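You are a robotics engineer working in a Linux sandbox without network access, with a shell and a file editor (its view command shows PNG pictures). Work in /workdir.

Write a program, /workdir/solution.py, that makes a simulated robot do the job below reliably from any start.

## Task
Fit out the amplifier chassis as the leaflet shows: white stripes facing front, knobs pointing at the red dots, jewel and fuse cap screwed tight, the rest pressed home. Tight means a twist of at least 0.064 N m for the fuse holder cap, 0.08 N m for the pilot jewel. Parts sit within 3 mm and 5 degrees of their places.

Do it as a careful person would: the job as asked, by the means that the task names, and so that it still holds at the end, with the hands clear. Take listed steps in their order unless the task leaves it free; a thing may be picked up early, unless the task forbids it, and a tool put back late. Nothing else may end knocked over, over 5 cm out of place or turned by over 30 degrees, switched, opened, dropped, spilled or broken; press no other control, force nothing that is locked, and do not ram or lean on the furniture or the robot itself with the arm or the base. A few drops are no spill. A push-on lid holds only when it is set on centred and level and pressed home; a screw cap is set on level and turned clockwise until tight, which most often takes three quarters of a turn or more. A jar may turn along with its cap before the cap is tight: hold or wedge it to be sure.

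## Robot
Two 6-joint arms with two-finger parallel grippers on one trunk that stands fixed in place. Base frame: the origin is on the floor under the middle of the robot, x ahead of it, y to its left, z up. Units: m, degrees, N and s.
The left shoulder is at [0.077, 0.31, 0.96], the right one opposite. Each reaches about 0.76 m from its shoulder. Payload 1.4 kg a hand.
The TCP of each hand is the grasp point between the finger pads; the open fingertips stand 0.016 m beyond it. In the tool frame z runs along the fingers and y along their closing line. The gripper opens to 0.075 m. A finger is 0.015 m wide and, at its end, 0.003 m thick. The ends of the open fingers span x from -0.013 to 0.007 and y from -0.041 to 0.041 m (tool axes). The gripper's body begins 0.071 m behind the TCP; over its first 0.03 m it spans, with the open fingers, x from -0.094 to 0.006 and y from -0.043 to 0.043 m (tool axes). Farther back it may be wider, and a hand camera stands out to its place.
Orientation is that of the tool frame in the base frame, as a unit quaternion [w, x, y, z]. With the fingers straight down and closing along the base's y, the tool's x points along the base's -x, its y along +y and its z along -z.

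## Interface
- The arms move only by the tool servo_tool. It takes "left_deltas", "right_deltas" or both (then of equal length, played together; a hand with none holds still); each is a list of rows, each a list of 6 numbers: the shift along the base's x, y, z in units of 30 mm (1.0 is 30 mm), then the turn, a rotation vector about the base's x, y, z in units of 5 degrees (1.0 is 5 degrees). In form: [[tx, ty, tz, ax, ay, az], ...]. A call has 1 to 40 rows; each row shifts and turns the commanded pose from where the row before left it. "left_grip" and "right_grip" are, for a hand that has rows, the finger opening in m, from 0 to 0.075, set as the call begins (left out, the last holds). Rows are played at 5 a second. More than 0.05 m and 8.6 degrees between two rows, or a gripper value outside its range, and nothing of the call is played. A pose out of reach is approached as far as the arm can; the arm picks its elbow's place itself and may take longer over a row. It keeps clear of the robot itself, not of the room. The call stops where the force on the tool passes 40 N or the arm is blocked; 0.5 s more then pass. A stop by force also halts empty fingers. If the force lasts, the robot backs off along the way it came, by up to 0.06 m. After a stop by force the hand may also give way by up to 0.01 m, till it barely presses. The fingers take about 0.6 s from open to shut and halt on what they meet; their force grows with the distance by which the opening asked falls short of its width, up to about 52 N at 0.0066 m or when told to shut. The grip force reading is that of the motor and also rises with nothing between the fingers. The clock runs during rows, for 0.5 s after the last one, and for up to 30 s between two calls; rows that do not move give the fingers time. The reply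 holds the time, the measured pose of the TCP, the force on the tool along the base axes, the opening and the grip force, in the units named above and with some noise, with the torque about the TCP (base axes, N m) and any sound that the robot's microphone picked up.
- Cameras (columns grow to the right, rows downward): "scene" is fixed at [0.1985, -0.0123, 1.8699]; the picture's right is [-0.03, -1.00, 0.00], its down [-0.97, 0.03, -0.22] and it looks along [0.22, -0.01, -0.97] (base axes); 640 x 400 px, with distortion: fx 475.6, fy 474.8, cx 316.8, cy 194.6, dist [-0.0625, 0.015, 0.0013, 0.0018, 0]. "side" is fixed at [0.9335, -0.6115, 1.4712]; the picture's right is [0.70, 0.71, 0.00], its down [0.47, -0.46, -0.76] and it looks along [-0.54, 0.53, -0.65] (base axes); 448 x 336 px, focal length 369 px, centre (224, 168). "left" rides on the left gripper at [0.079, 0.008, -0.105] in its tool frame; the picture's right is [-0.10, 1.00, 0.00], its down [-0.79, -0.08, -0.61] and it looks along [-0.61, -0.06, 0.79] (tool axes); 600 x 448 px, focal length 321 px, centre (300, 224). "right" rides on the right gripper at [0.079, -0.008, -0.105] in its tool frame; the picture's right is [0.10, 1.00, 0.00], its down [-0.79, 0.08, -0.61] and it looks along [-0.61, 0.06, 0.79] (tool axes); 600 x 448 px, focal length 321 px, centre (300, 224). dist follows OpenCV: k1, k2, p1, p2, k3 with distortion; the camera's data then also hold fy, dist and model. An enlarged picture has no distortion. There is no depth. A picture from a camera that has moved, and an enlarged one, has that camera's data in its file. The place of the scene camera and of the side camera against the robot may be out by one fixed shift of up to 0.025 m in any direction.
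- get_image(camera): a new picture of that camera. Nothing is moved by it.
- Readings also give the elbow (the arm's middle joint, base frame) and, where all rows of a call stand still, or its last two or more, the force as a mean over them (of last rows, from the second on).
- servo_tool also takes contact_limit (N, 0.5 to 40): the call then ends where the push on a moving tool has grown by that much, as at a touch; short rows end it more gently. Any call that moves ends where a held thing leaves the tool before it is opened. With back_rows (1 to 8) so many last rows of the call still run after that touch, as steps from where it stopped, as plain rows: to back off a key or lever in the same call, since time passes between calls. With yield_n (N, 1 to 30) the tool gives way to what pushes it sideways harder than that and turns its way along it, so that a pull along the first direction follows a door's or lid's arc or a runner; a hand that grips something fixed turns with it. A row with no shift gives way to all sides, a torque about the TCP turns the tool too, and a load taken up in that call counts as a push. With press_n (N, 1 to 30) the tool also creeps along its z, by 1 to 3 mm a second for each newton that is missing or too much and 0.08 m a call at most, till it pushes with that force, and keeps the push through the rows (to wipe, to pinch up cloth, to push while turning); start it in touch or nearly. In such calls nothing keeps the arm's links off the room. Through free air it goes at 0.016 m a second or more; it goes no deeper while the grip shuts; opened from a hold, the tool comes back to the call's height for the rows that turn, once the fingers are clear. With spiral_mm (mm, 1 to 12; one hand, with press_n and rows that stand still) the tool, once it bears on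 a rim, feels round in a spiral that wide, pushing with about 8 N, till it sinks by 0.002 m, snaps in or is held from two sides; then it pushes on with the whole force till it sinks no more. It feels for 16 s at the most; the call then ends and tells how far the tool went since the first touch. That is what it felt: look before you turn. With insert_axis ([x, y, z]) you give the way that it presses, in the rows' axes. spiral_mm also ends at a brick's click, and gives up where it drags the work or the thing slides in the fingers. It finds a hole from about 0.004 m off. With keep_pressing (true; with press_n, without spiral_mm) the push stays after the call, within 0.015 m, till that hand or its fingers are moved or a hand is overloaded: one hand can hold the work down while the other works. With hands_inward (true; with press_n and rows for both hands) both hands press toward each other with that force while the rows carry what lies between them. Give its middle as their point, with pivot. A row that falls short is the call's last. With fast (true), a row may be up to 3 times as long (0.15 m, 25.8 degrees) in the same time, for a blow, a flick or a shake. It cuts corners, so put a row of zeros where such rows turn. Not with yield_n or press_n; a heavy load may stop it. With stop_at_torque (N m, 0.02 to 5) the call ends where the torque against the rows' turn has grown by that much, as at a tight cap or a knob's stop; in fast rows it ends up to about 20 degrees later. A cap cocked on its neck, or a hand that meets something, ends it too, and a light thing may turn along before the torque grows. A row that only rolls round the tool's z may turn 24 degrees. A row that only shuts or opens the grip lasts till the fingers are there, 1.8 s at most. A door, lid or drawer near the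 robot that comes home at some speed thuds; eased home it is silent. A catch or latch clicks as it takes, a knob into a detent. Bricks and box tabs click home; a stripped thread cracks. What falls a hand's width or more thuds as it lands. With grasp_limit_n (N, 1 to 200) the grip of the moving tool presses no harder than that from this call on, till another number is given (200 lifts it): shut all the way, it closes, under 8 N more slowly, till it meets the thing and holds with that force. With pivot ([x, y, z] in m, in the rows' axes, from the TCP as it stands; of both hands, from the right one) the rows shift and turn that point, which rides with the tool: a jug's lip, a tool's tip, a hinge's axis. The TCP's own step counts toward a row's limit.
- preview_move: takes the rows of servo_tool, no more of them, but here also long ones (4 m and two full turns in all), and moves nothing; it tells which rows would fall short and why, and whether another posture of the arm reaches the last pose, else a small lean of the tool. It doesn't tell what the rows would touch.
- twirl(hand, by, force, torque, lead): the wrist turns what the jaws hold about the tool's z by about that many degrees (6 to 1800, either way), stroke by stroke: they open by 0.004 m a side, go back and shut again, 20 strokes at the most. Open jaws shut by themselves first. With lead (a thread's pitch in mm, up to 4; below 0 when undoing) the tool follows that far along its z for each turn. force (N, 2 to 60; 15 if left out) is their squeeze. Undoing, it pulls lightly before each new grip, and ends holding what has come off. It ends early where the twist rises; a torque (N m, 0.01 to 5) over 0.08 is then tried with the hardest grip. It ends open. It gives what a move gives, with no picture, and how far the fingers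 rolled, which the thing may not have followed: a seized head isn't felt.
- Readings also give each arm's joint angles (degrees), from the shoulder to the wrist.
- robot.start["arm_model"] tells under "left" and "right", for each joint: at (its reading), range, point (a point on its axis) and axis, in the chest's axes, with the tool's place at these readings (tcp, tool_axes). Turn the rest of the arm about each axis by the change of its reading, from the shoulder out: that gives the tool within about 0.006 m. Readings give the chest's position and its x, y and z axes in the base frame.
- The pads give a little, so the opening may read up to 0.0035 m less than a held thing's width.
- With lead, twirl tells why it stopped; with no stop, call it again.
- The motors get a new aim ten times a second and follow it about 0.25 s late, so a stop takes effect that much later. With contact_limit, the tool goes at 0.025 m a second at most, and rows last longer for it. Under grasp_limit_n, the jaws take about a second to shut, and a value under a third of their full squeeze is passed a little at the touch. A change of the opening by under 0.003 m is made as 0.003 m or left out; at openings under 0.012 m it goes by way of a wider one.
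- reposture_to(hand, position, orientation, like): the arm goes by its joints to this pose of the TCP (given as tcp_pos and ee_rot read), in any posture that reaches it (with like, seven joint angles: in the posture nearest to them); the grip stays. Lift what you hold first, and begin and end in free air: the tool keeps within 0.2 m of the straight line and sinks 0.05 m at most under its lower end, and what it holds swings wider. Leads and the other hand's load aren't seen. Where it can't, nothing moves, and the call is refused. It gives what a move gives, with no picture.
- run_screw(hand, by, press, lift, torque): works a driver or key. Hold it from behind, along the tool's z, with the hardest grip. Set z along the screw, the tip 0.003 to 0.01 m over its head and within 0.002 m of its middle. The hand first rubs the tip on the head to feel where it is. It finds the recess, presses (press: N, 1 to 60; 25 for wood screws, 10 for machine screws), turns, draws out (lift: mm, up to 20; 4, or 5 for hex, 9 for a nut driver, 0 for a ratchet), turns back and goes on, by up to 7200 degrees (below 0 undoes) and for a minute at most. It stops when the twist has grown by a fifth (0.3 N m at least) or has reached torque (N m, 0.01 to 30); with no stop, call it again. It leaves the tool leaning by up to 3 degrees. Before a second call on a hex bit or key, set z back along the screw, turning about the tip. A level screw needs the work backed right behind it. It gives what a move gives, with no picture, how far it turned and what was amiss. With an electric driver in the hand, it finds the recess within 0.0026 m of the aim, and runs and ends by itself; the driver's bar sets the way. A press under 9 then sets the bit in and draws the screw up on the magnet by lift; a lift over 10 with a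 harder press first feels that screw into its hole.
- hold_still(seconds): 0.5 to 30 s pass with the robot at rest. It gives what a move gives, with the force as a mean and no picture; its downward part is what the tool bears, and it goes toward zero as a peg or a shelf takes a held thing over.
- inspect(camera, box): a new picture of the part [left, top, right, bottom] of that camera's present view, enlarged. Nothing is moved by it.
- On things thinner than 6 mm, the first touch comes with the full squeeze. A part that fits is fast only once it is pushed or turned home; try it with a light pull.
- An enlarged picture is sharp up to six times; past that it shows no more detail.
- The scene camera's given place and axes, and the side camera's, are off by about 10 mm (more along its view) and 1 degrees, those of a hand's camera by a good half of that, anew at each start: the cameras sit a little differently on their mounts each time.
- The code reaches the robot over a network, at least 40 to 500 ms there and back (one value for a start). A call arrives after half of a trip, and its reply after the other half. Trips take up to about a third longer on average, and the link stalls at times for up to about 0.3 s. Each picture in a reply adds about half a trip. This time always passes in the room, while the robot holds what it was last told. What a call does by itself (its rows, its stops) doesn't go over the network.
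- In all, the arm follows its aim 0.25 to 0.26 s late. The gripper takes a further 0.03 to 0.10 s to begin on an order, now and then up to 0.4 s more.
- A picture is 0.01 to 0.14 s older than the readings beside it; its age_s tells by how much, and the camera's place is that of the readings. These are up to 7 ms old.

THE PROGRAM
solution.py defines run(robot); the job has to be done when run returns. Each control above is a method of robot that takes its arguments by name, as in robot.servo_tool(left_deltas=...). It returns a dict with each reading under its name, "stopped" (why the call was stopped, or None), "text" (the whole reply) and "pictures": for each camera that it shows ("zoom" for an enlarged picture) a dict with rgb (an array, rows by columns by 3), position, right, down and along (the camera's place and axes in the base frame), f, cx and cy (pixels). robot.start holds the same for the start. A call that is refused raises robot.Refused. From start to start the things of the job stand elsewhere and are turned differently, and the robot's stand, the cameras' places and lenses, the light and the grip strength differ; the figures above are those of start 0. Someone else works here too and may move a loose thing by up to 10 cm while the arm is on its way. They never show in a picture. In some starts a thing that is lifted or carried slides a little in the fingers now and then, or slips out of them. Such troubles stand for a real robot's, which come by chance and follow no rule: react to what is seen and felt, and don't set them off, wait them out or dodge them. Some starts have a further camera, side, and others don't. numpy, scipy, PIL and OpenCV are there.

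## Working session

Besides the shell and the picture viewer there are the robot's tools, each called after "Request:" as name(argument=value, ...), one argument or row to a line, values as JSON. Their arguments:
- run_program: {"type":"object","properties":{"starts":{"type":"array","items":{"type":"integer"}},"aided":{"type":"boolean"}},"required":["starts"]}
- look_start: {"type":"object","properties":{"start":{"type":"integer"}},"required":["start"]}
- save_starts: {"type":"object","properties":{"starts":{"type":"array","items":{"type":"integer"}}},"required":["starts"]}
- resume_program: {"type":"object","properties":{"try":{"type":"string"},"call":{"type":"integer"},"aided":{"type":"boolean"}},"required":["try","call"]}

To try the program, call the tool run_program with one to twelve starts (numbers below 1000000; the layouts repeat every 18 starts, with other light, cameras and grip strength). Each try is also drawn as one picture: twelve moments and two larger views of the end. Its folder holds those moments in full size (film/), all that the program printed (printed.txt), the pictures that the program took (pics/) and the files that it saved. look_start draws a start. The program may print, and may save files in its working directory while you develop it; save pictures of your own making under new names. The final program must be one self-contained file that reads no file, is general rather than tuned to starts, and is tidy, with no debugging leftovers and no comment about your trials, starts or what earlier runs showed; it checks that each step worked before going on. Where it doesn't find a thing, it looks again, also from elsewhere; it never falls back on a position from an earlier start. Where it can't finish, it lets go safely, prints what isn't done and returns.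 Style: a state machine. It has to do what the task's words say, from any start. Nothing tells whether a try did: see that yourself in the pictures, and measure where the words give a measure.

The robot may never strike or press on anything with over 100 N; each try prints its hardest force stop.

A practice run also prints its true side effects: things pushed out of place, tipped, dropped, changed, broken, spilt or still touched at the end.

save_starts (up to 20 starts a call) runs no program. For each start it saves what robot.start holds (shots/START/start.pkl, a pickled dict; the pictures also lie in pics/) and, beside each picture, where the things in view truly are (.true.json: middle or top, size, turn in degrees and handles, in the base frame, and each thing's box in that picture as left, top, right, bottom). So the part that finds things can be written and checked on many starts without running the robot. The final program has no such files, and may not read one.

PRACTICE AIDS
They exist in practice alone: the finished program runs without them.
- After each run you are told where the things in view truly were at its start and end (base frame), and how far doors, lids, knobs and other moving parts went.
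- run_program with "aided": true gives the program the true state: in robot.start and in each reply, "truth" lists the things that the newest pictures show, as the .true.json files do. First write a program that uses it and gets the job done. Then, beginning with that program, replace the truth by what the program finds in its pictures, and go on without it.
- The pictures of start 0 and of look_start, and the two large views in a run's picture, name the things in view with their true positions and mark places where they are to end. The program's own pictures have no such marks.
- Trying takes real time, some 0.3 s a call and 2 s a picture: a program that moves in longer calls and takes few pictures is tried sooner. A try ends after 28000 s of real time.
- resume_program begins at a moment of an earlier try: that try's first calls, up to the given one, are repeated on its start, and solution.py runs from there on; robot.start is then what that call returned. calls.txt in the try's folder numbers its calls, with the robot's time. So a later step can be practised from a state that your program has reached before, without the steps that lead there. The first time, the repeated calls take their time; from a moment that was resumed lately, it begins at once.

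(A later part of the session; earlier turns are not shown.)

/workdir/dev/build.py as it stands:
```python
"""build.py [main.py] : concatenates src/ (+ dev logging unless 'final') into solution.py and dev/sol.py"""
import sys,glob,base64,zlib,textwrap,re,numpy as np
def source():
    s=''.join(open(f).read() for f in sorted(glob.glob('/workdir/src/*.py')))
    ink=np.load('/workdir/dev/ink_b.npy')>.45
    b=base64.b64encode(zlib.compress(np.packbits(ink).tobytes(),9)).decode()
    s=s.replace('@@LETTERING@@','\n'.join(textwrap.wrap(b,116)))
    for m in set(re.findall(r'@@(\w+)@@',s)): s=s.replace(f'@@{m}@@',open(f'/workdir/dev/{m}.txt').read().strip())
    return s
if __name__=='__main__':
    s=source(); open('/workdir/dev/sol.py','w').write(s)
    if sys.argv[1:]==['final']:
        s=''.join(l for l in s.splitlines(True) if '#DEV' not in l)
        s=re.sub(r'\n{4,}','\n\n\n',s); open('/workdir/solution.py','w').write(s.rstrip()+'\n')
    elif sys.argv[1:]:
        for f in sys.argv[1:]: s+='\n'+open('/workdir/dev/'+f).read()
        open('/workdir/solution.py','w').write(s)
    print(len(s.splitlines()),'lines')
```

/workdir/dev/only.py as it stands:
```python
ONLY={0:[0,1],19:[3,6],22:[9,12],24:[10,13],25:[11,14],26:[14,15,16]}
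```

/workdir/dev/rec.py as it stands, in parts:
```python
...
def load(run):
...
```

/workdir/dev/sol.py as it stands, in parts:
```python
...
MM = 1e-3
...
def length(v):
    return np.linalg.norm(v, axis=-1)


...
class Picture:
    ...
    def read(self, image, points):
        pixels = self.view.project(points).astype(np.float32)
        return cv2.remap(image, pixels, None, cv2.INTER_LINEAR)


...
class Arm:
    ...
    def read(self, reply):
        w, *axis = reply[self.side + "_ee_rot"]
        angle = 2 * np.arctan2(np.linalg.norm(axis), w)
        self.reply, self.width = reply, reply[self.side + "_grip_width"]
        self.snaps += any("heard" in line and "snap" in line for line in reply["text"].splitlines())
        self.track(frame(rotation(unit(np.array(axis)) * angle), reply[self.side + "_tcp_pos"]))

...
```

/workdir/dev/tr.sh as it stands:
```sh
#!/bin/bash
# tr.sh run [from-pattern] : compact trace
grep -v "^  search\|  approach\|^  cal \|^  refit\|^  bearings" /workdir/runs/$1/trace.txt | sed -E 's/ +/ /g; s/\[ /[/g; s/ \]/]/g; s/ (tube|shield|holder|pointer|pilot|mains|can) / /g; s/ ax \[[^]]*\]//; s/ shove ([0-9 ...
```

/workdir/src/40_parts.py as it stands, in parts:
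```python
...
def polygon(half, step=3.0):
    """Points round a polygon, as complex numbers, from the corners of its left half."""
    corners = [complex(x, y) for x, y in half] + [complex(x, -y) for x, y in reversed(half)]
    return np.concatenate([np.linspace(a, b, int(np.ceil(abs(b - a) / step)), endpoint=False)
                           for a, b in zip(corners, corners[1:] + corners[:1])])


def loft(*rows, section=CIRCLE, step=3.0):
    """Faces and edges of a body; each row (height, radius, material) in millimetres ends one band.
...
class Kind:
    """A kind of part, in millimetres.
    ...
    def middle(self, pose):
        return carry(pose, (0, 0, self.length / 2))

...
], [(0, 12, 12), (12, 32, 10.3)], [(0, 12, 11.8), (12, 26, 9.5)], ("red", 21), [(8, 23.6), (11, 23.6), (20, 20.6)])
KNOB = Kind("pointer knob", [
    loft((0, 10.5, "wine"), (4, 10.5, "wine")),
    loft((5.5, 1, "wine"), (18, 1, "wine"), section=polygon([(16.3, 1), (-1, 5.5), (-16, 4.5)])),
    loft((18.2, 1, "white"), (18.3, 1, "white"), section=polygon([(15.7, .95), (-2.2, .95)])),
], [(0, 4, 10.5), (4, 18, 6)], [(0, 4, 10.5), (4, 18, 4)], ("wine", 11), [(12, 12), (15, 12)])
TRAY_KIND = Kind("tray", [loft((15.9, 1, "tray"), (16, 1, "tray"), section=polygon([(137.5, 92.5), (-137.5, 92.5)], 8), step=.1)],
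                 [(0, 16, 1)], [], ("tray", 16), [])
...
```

View /workdir/dev/v/a.png

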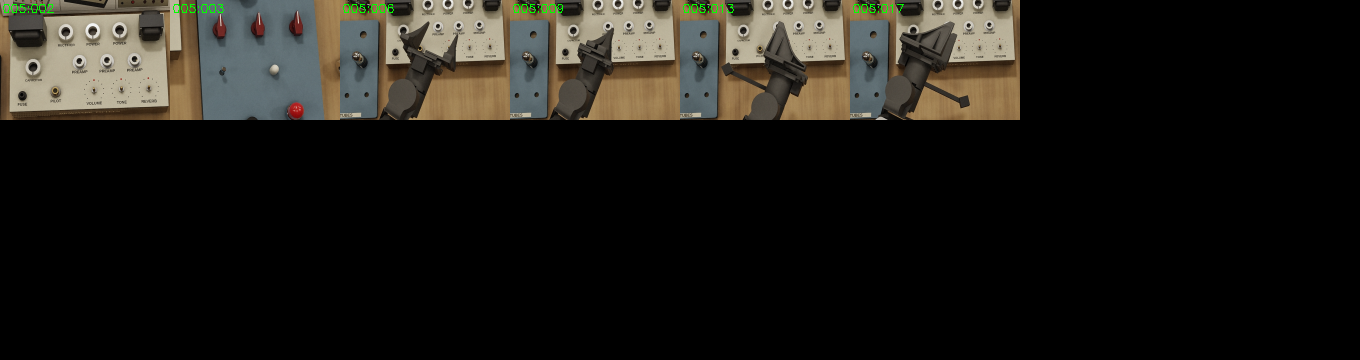

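```bash
cd /workdir; dev/tr.sh 025_start24 | cut -c1-130 | tail -n +45 | grep -v "shove\|pressed" | tail -n +14 | head -n 50; echo -----; dev/tr.sh 025_start25 | cut -c1-130 | tail -n +200 | grep -v "shove\|pressed" | head -n 50
```

```text
== fasten fuse #150 t=239
 stroke 0 of 0 left slant 0 [0. 0. 40.]
 grip 5.5 of 6.2 off [-0.2 0.5 1.7 -0. -0.1 -0.]
 pull rise 8.0
== inspect fuse #166 t=265
 seated fuse [-67.9 149.7 3.2] e0.48 c0.26 s0.27 moved [0.1 -0.3 -0.4] 1d ERR [0.1 -0.3 -0.8] tilt 1/0 yaw -50.0
== survey fuse #169 t=272
== choose fuse #178 t=283
 seen fuse [-12.7 337.1 -26.] e0.09 c0.33 s1.00 moved [0. 0. -0.] 0d ERR [55.3 187.1 -30.] tilt 0/0 yaw -50.0
== look_around fuse #179 t=283
== choose fuse #181 t=292
== look_around fuse #181 t=292
== choose fuse #184 t=304
== look_around fuse #184 t=304
 seen fuse [-94.6 79.4 3.] e0.23 c1.00 s1.00 moved [-0. -0.1 -0.1] 0d ERR [-26.6 -70.6 -1.] tilt 90/0 yaw -50.0
== choose fuse #188 t=315
== drag fuse #188 t=315
 seen fuse [-94.6 79.5 3.] e0.09 c-0.26 s1.00 moved [-0. -0. -0.1] 0d ERR [-26.6 -70.5 -1.] tilt 89/0 yaw -50.0
== choose fuse #190 t=320
== look_around fuse #190 t=320
== choose fuse #193 t=333
== look_around fuse #193 t=333
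 seen fuse [-17.1 -248.6 -38.9] e0.18 c1.00 s1.00 moved [0. 0. 0.] 0d ERR [50.9 -398.6 -42.9] tilt 90/0 yaw -50.0
== choose fuse #197 t=345
== drag fuse #197 t=345
 seen fuse [-14.4 -251.2 -38.9] e-0.00 c-0.46 s1.00 moved [-0.2 0. -0.] 0d ERR [53.6 -401.2 -42.9] tilt 90/0 yaw -50.0
== choose fuse #199 t=352
== look_around fuse #199 t=352
== choose fuse #203 t=369
== look_around fuse #203 t=369
== choose fuse #206 t=381
== look_around fuse #206 t=381
 seen fuse [-96.3 86. 3.2] e0.23 c0.99 s0.98 moved [-0. 0.1 0.1] 0d ERR [-28.3 -64. -0.8] tilt 90/0 yaw -50.0
== choose fuse #210 t=392
== drag fuse #210 t=392
 seen fuse [-94.3 78.4 3.1] e0.11 c-0.29 s1.00 moved [-0. -0.1 -0.] 0d ERR [-26.3 -71.6 -0.9] tilt 93/0 yaw -50.0
== choose fuse #212 t=398
== look_around fuse #212 t=398
== choose fuse #215 t=410
== look_around fuse #215 t=410
== choose fuse #218 t=422
== look_around fuse #218 t=422
 seen fuse [-92. 81.6 2.9] e0.24 c1.00 s1.00 moved [-0.1 -0.2 -0.2] 0d ERR [-24. -68.4 -1.1] tilt 90/0 yaw -50.0
== choose fuse #222 t=434
plan fuse [-92. 82. 3.] left slant 28 tool [-5. 0. 38.] roll 0.17 start 1.79 total 2.39 direct
== pick fuse #222 t=434
 seen fuse [-91.7 82.7 4.1] e0.17 c0.55 s1.00 moved [0.1 -0.1 0.2] 1d ERR [-23.7 -67.3 0.1] tilt 92/0 yaw -50.0
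== choose fuse #224 t=439
== drag fuse #224 t=439
drag 8.2@[33. 3. 0.] 2.9@[58. 5. 0.] 9.9@[83. 8. 0.] 10.8@[108. 10. 0.] 8.4@[32. 7. 0.] 3.1@[57. 11. 0.] 10.0@[81. 16. 0.] 10.9@[1
-----
!! Trouble something is in the hand's way #564
== recover knob #564 t=713
== put_down knob #566 t=719
!! Stopped stopped in row 4 (left hand): the arm was blocked; the commanded pose is now the measured one #570
== recover knob #570 t=724
== survey knob #572 t=726
 gone knob e-0.00 c-1.00 s1.00
== choose knob #580 t=732
 seen knob [-127.4 66.1 -48.9] e0.22 c0.66 s1.00 moved [-0.1 0. 0.1] 1d ERR [17.6 -5.9 -57.9] tilt 1/0 yaw -173.0
plan knob [-127. 66. -49.] left slant 35 tool [-6. 0. 23.] roll 0.00 start 1.71 total 2.47 direct
== pick knob #581 t=732
 seen knob [-127.3 66.1 -48.3] e0.02 c-0.08 s1.00 moved [0. -0.3 0.7] 0d ERR [19.7 -5.9 -57.3] tilt 0/0 yaw -163.0
== survey knob #583 t=741
== choose knob #591 t=747
 seen knob [-102.6 -63.8 -48.8] e0.24 c0.84 s0.76 moved [-0. 0.1 0.2] 1d ERR [44.4 -135.8 -57.8] tilt 1/0 yaw -163.0
plan knob [-89. -298. -33.] right slant 0 tool [0. -0. 21.] roll 0.00 start 0.77 total 3.72 via [-210. -100. -49.] [0. 0. 1.]
== pick knob #592 t=747
 seen knob [-88.5 -299.1 -32.3] e0.39 c0.73 s0.87 moved [-0.1 -0. 0.7] 1d ERR [0.5 -0.1 0.7] tilt 1/0 yaw 60.0
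 grip 12.7 of 12.0 off [-0.7 0.1 -0.3 -0.3 0.3 0.2]
== put_down knob #600 t=762
== survey knob #608 t=774
 gone knob e-0.00 c-1.00 s1.00
== choose knob #616 t=780
 seen knob [114.7 395.4 -49.] e0.10 c0.24 s1.00 moved [0.1 -0. -0.] 1d ERR [261.7 323.4 -58.] tilt 1/0 yaw -163.0
 seen knob [-211.7 -102.5 -49.2] e0.29 c0.58 s1.00 moved [0. 0. -0.2] 1d ERR [0.3 0.5 -0.2] tilt 1/0 yaw -159.0
plan knob [-212. -103. -49.] left slant 14 tool [-1. 0. 21.] roll 0.00 start 0.23 total 0.77 direct
== pick knob #618 t=780
 seen knob [-213.2 -101.8 -49.4] e0.43 c0.31 s1.00 moved [-1.1 0.8 -0.4] 2d ERR [-1.2 1.2 -0.4] tilt 2/0 yaw -159.0
 grip 19.8 of 12.0 off [-1.1 -1.3 -1.8 -0. -0. -0.1]
!! Trouble the fingers missed the part #627
== recover knob #627 t=797
== survey knob #629 t=799
 >>> # 630 ['heard: pop']
 gone knob e-0.01 c-1.00 s1.00
== choose knob #637 t=805
 seen knob [74.7 395.2 -49.1] e0.10 c0.29 s1.00 moved [0. 0. -0.1] 0d ERR [221.7 323.2 -58.1] tilt 0/0 yaw -163.0
== drag knob #638 t=805
 seen knob [-102.6 -63.5 -49.1] e0.04 c-0.94 s0.71 moved [-0. 0.2 -0.1] 1d ERR [44.4 -135.5 -58.1] tilt 1/0 yaw -163.0
== choose knob #640 t=815
== look_around knob #640 t=815
== choose knob #643 t=825
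== look_around knob #643 t=825
 seen knob [47.8 -21.7 9.] e0.11 c0.70 s0.71 moved [0.2 0.6 0.] 1d ERR [12.8 -41.7 -81.] tilt 1/37 yaw 145.0
 seen knob [46.9 -21.8 8.9] e0.11 c0.72 s0.71 moved [-0.1 -0.1 -0.1] 0d ERR [11.9 -41.8 -81.1] tilt 0/36 yaw 145.0
 seen knob [42.6 -27.7 8.4] e0.12 c0.64 s0.70 moved [0. -0.3 -0.6] 0d ERR [8.6 -47.7 -81.6] tilt 0/36 yaw 145.0
== choose knob #649 t=838
plan knob [47. -22. 9.] right slant 49 tool [-10. 0. 24.] roll 0.00 start 2.62 total 4.37 direct
== pick knob #649 t=838
 seen knob [47.1 -22.1 8.7] e0.05 c-0.92 s0.62 moved [0. -0.1 -0.3] 1d ERR [194.1 -94.1 -0.3] tilt 1/0 yaw -163.0
END 653 861.3 cpu 82
```

```bash
cd /workdir; dev/tr.sh 025_start22 | cut -c1-200 | sed -n '/== choose jewel/,$p' | sed -E 's/stopped in row/row/; s/\((left|right) hand\)//; s/; the commanded pose is now the measured one//' | grep -v "^== inspect\|angle" | head -n 90 | cut -c1-150; grep -h "stopped at" runs/025_start22/trace.txt | sed -E 's/.*stroke//; s/ +/ /g' | cut -c1-200 | tail -n 5
```

```text
== choose jewel #113 t=179
 seen jewel [-182.2 -349.5 -26.] e0.17 c0.63 s1.00 moved [0. -0. 0.] 0d ERR [-0.2 0.5 0.] tilt 0/0 yaw -90.0
plan jewel [-182. -349. -26.] left slant 70 tool [-6. 0. 22.] roll 0.00 start 0.42 total 1.45 direct
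== pick jewel #114 t=179
 seen jewel [-182.5 -348.3 -25.4] e0.57 c0.67 s0.99 moved [-0.5 0.3 0.6] 1d ERR [-0.5 1.7 0.6] tilt 1/0 yaw -90.0
 grip 20.4 of 20.6 off [0.8 0.4 0.6 -0.2 0. 0.1]
== seat jewel #122 t=197
 held jewel [-64.4 73.2 42.2] e0.42 c0.28 s0.95 moved [1. -0.2 -1.] 2d ERR [-0.4 0.2 0.2] tilt 3/1 yaw -57.0
 felt [0.2 0.3 6.6]
 held jewel [-62.2 75.5 23.3] e0.45 c0.10 s0.94 moved [0.1 -0.1 -0.] 1d ERR [-0.2 0.5 0.3] tilt 0/0 yaw -57.0
== screw jewel #138 t=222
 stroke -165 of -1000 left slant 14 [-1. -1. 17.]
 grip 23.1 of 23.6 off [-0.2 0. -3.3 -0. 0.3 0.]
 stroke 0 stopped at -4 row 3 : the torque grew by the amount asked [0.01, -0.01, 0.
 seated jewel [-61.8 74.7 22.8] e0.38 c0.24 s1.00 moved [0.2 -0.3 1.8] 0d ERR [0.2 -0.3 -0.2] tilt 0/0 yaw -65.0
== screw jewel #152 t=245
 stroke -170 of -1000 left slant 14 [-1. -1. 17.]
 grip 22.8 of 23.6 off [0. -0.2 -3.3 0. 0.2 0.]
 stroke 0 stopped at -3 row 3 : the torque grew by the amount asked [-0.07, -0.08, 0
 seated jewel [-61.9 74.7 22.9] e0.37 c0.24 s1.00 moved [0.1 -0.3 1.5] 1d ERR [0.1 -0.3 -0.1] tilt 1/0 yaw -74.0
== screw jewel #167 t=264
 stroke -170 of -1000 left slant 14 [-1. -1. 17.]
 grip 22.5 of 23.6 off [-0.1 -0.3 -1. -0. 0.1 -0.3]
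 stroke 0 stopped at -5 row 3 : the torque grew by the amount asked [-0.08, -0.11, -
 seated jewel [-61.9 75. 23.1] e0.36 c0.25 s1.00 moved [0.1 0. 1.6] 1d ERR [0.1 0. 0.1] tilt 1/0 yaw -79.0
== screw jewel #181 t=282
 stroke -170 of -1000 left slant 14 [-1. -1. 17.]
 grip 22.8 of 23.6 off [-0.2 0.1 -2.3 0. 0.1 0.1]
 stroke 0 stopped at -5 row 3 : the torque grew by the amount asked [-0.17, -0.23, 0
 seated jewel [-61.9 75. 22.7] e0.38 c0.25 s1.00 moved [0.1 -0. 1.2] 0d ERR [0.1 -0. -0.3] tilt 0/0 yaw -78.0
== screw jewel #195 t=300
 stroke -170 of -1000 left slant 14 [-1. -1. 17.]
 grip 22.8 of 23.6 off [0.7 1.5 -1.7 -0.2 0.2 0.3]
 stroke 0 stopped at -5 row 3 : the torque grew by the amount asked [-0.08, -0.05, 0
 seated jewel [-61.9 74.9 23.] e0.36 c0.22 s1.00 moved [0.1 -0.1 1.7] 1d ERR [0.1 -0.1 0.] tilt 1/0 yaw -82.0
== screw jewel #210 t=318
 stroke -170 of -1000 left slant 14 [-1. -1. 17.]
 grip 22.8 of 23.6 off [0.1 -0.2 -2.3 0. 0.3 0.1]
 stroke 0 stopped at -8 row 3 : the torque grew by the amount asked [-0.05, -0.06, -
 seated jewel [-61.8 75.1 22.9] e0.39 c0.26 s1.00 moved [0.2 0.1 1.4] 0d ERR [0.2 0.1 -0.1] tilt 0/0 yaw -89.0
== screw jewel #224 t=337
 stroke -170 of -1000 left slant 14 [-1. -1. 17.]
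 grip 22.8 of 23.6 off [-0.2 -0.1 -0.6 0. 0.1 0.1]
 stroke 0 M [0.14, -0.23, 0.1] [-0.1 1.8 -1.5]
 stroke 1 M [0.05, 0.11, 0.06] [0.1 1.3 0.6]
 stroke 2 M [0.0, -0.06, 0.05] [0.3 2. 0.3]
 stroke 3 M [-0.03, -0.23, 0.02] [0.2 1.6 -0.1]
 stroke 4 M [0.04, -0.3, 0.08] [-0.1 1.2 0.6]
 stroke 5 M [0.11, 0.2, 0.03] [-0.1 0.7 -0.3]
 stroke 6 stopped at -36 row 6 : the torque grew by the amount asked [0.04, 0.04, -0
 seated jewel [-62.1 74.7 19.3] e0.39 c0.43 s1.00 moved [-0.1 -0.3 -2.1] 1d ERR [-0.1 -0.3 -0.7] tilt 1/0 yaw -57.0
== tick_off jewel #261 t=449
END 262 454.0 cpu 31
 0 stopped at -5 stopped in row 3 (left hand): the torque grew by the amount asked; the commanded pose is now the measured one [-0.08, -0.11, -0.02]
 0 stopped at -5 stopped in row 3 (left hand): the torque grew by the amount asked; the commanded pose is now the measured one [-0.17, -0.23, 0.03]
 0 stopped at -5 stopped in row 3 (left hand): the torque grew by the amount asked; the commanded pose is now the measured one [-0.08, -0.05, 0.0]
 0 stopped at -8 stopped in row 3 (left hand): the torque grew by the amount asked; the commanded pose is now the measured one [-0.05, -0.06, -0.02]
 6 stopped at -36 stopped in row 6 (left hand): the torque grew by the amount asked; the commanded pose is now the measured one [0.04, 0.04, -0.02]
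```

```bash
cd /workdir; python3 - <<'EOF'
import re
p='src/40_parts.py'; s=open(p).read()
a=s.index('KNOB = Kind('); b=s.index('TRAY_KIND')
s=s[:a]+'''KNOB = Kind("pointer knob", [
    loft((0, 10.5, "wine"), (4, 10.5, "wine"), (4, 7, "wine"), (10.5, 7, "wine")),
    loft((5, 1, "wine"), (17.4, 1, "wine"), section=polygon([(18.7, .8), (0, 5.9), (-13.8, 4.7)])),
    loft((17.6, 1, "white"), (17.7, 1, "white"), section=polygon([(18.7, .85), (1, .85)])),
], [(0, 6.5, 10.5), (6.5, 18, 7)], [(0, 4, 10.5), (4, 10, 6.5), (10, 17, 4)], ("wine", 11), [(12, 14), (14, 14), (16, 14)])
'''+s[b:]
open(p,'w').write(s)
EOF
python3 dev/build.py log.py only.py; cat > dev/st1.py <<'EOF'
from rec import *
import collections
T=collections.defaultdict(list)
for run in sys.argv[1:]:
    for r in load(run):
        m=r['match']
        if m and r['truth'] and r['name'] in('held','seated','seen','refit'):
            err=length(r['K'].middle(m['pose'])-r['truth']['p'])/MM
            if err<5: T[r['kind'],r['name']+('' if r['name']!='seen' else '_s' if abs(r['pics'][0]['pose'][2,3])>.8 else '_h')].append((m['edges'],m['colours'],m['share'],err))
for k in sorted(T):
    v=np.array(T[k]); print(f'{k[0]:16s}{k[1]:8s} n{len(v):3d} e {v[:,0].min():.2f}/{np.median(v[:,0]):.2f} c {v[:,1].min():5.2f}/{np.median(v[:,1]):5.2f} s {v[:,2].min():.2f} err {np.median(v[:,3]):.1f}/{v[:,3].max():.1f}')
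EOF
cd dev; python3 st1.py $(ls ../runs | grep 025) | grep -v refit
```

```text
2269 lines
can capacitor   held     n  3 e 0.26/0.26 c  0.41/ 0.44 s 0.95 err 2.7/3.2
can capacitor   seated   n  2 e 0.32/0.32 c  0.49/ 0.58 s 1.00 err 0.7/0.7
can capacitor   seen_h   n  1 e 0.39/0.39 c  0.72/ 0.72 s 1.00 err 3.2/3.2
can capacitor   seen_s   n  1 e 0.30/0.30 c  1.00/ 1.00 s 1.00 err 0.4/0.4
mains fuse      held     n  2 e 0.30/0.35 c  0.17/ 0.24 s 0.27 err 1.7/2.1
mains fuse      seated   n  4 e 0.16/0.26 c  0.01/ 0.40 s 0.27 err 1.0/1.4
mains fuse      seen_h   n  1 e 0.53/0.53 c -0.24/-0.24 s 0.75 err 1.3/1.3
mains fuse      seen_s   n  1 e 0.39/0.39 c  0.19/ 0.19 s 0.82 err 0.5/0.5
pilot bulb      held     n  3 e 0.22/0.27 c -0.70/-0.60 s 0.66 err 1.5/2.1
pilot bulb      seen_h   n  1 e 0.48/0.48 c  0.82/ 0.82 s 0.82 err 0.8/0.8
pilot bulb      seen_s   n  1 e 0.44/0.44 c  0.98/ 0.98 s 0.90 err 0.2/0.2
pilot jewel     held     n  2 e 0.42/0.43 c  0.10/ 0.19 s 0.94 err 0.6/0.6
pilot jewel     seated   n  7 e 0.36/0.38 c  0.22/ 0.25 s 1.00 err 0.3/0.7
pilot jewel     seen_h   n  1 e 0.57/0.57 c  0.67/ 0.67 s 0.99 err 1.9/1.9
pilot jewel     seen_s   n  1 e 0.17/0.17 c  0.63/ 0.63 s 1.00 err 0.5/0.5
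pointer knob    held     n  9 e 0.30/0.39 c  0.05/ 0.12 s 0.84 err 1.8/3.2
pointer knob    seated   n 37 e 0.32/0.35 c -0.12/-0.00 s 0.99 err 2.0/3.0
pointer knob    seen_h   n  5 e 0.38/0.41 c  0.31/ 0.56 s 0.87 err 1.3/1.7
pointer knob    seen_s   n  6 e 0.23/0.26 c  0.58/ 0.83 s 0.91 err 0.9/1.0
power tube      held     n  2 e 0.17/0.20 c  0.74/ 0.75 s 0.98 err 1.6/1.8
power tube      seated   n  2 e 0.20/0.21 c  0.77/ 0.80 s 0.99 err 0.9/1.1
power tube      seen_h   n  1 e 0.27/0.27 c  0.82/ 0.82 s 0.99 err 1.5/1.5
power tube      seen_s   n  2 e 0.24/0.30 c  0.61/ 0.61 s 0.97 err 1.2/1.2
preamp tube     held     n  2 e 0.35/0.41 c  0.45/ 0.51 s 0.51 err 1.4/2.0
preamp tube     seen_h   n  1 e 0.50/0.50 c  0.43/ 0.43 s 1.00 err 1.5/1.5
preamp tube     seen_s   n  3 e 0.29/0.29 c  0.46/ 0.46 s 1.00 err 1.0/1.1
rectifier tube  held     n  2 e 0.22/0.23 c  0.78/ 0.82 s 0.99 err 1.2/1.3
rectifier tube  seated   n  5 e 0.22/0.23 c  0.75/ 0.80 s 0.99 err 0.8/0.9
rectifier tube  seen_h   n  2 e 0.25/0.29 c  0.57/ 0.70 s 0.92 err 1.5/1.7
rectifier tube  seen_s   n  2 e 0.36/0.37 c  0.63/ 0.70 s 1.00 err 1.1/1.2
tube shield     held     n  2 e 0.15/0.19 c -0.02/ 0.01 s 0.95 err 0.9/1.0
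tube shield     seen_h   n  2 e 0.20/0.31 c  0.35/ 0.49 s 1.00 err 2.1/2.9
tube shield     seen_s   n  4 e 0.23/0.28 c  0.58/ 0.64 s 1.00 err 0.9/1.8
```

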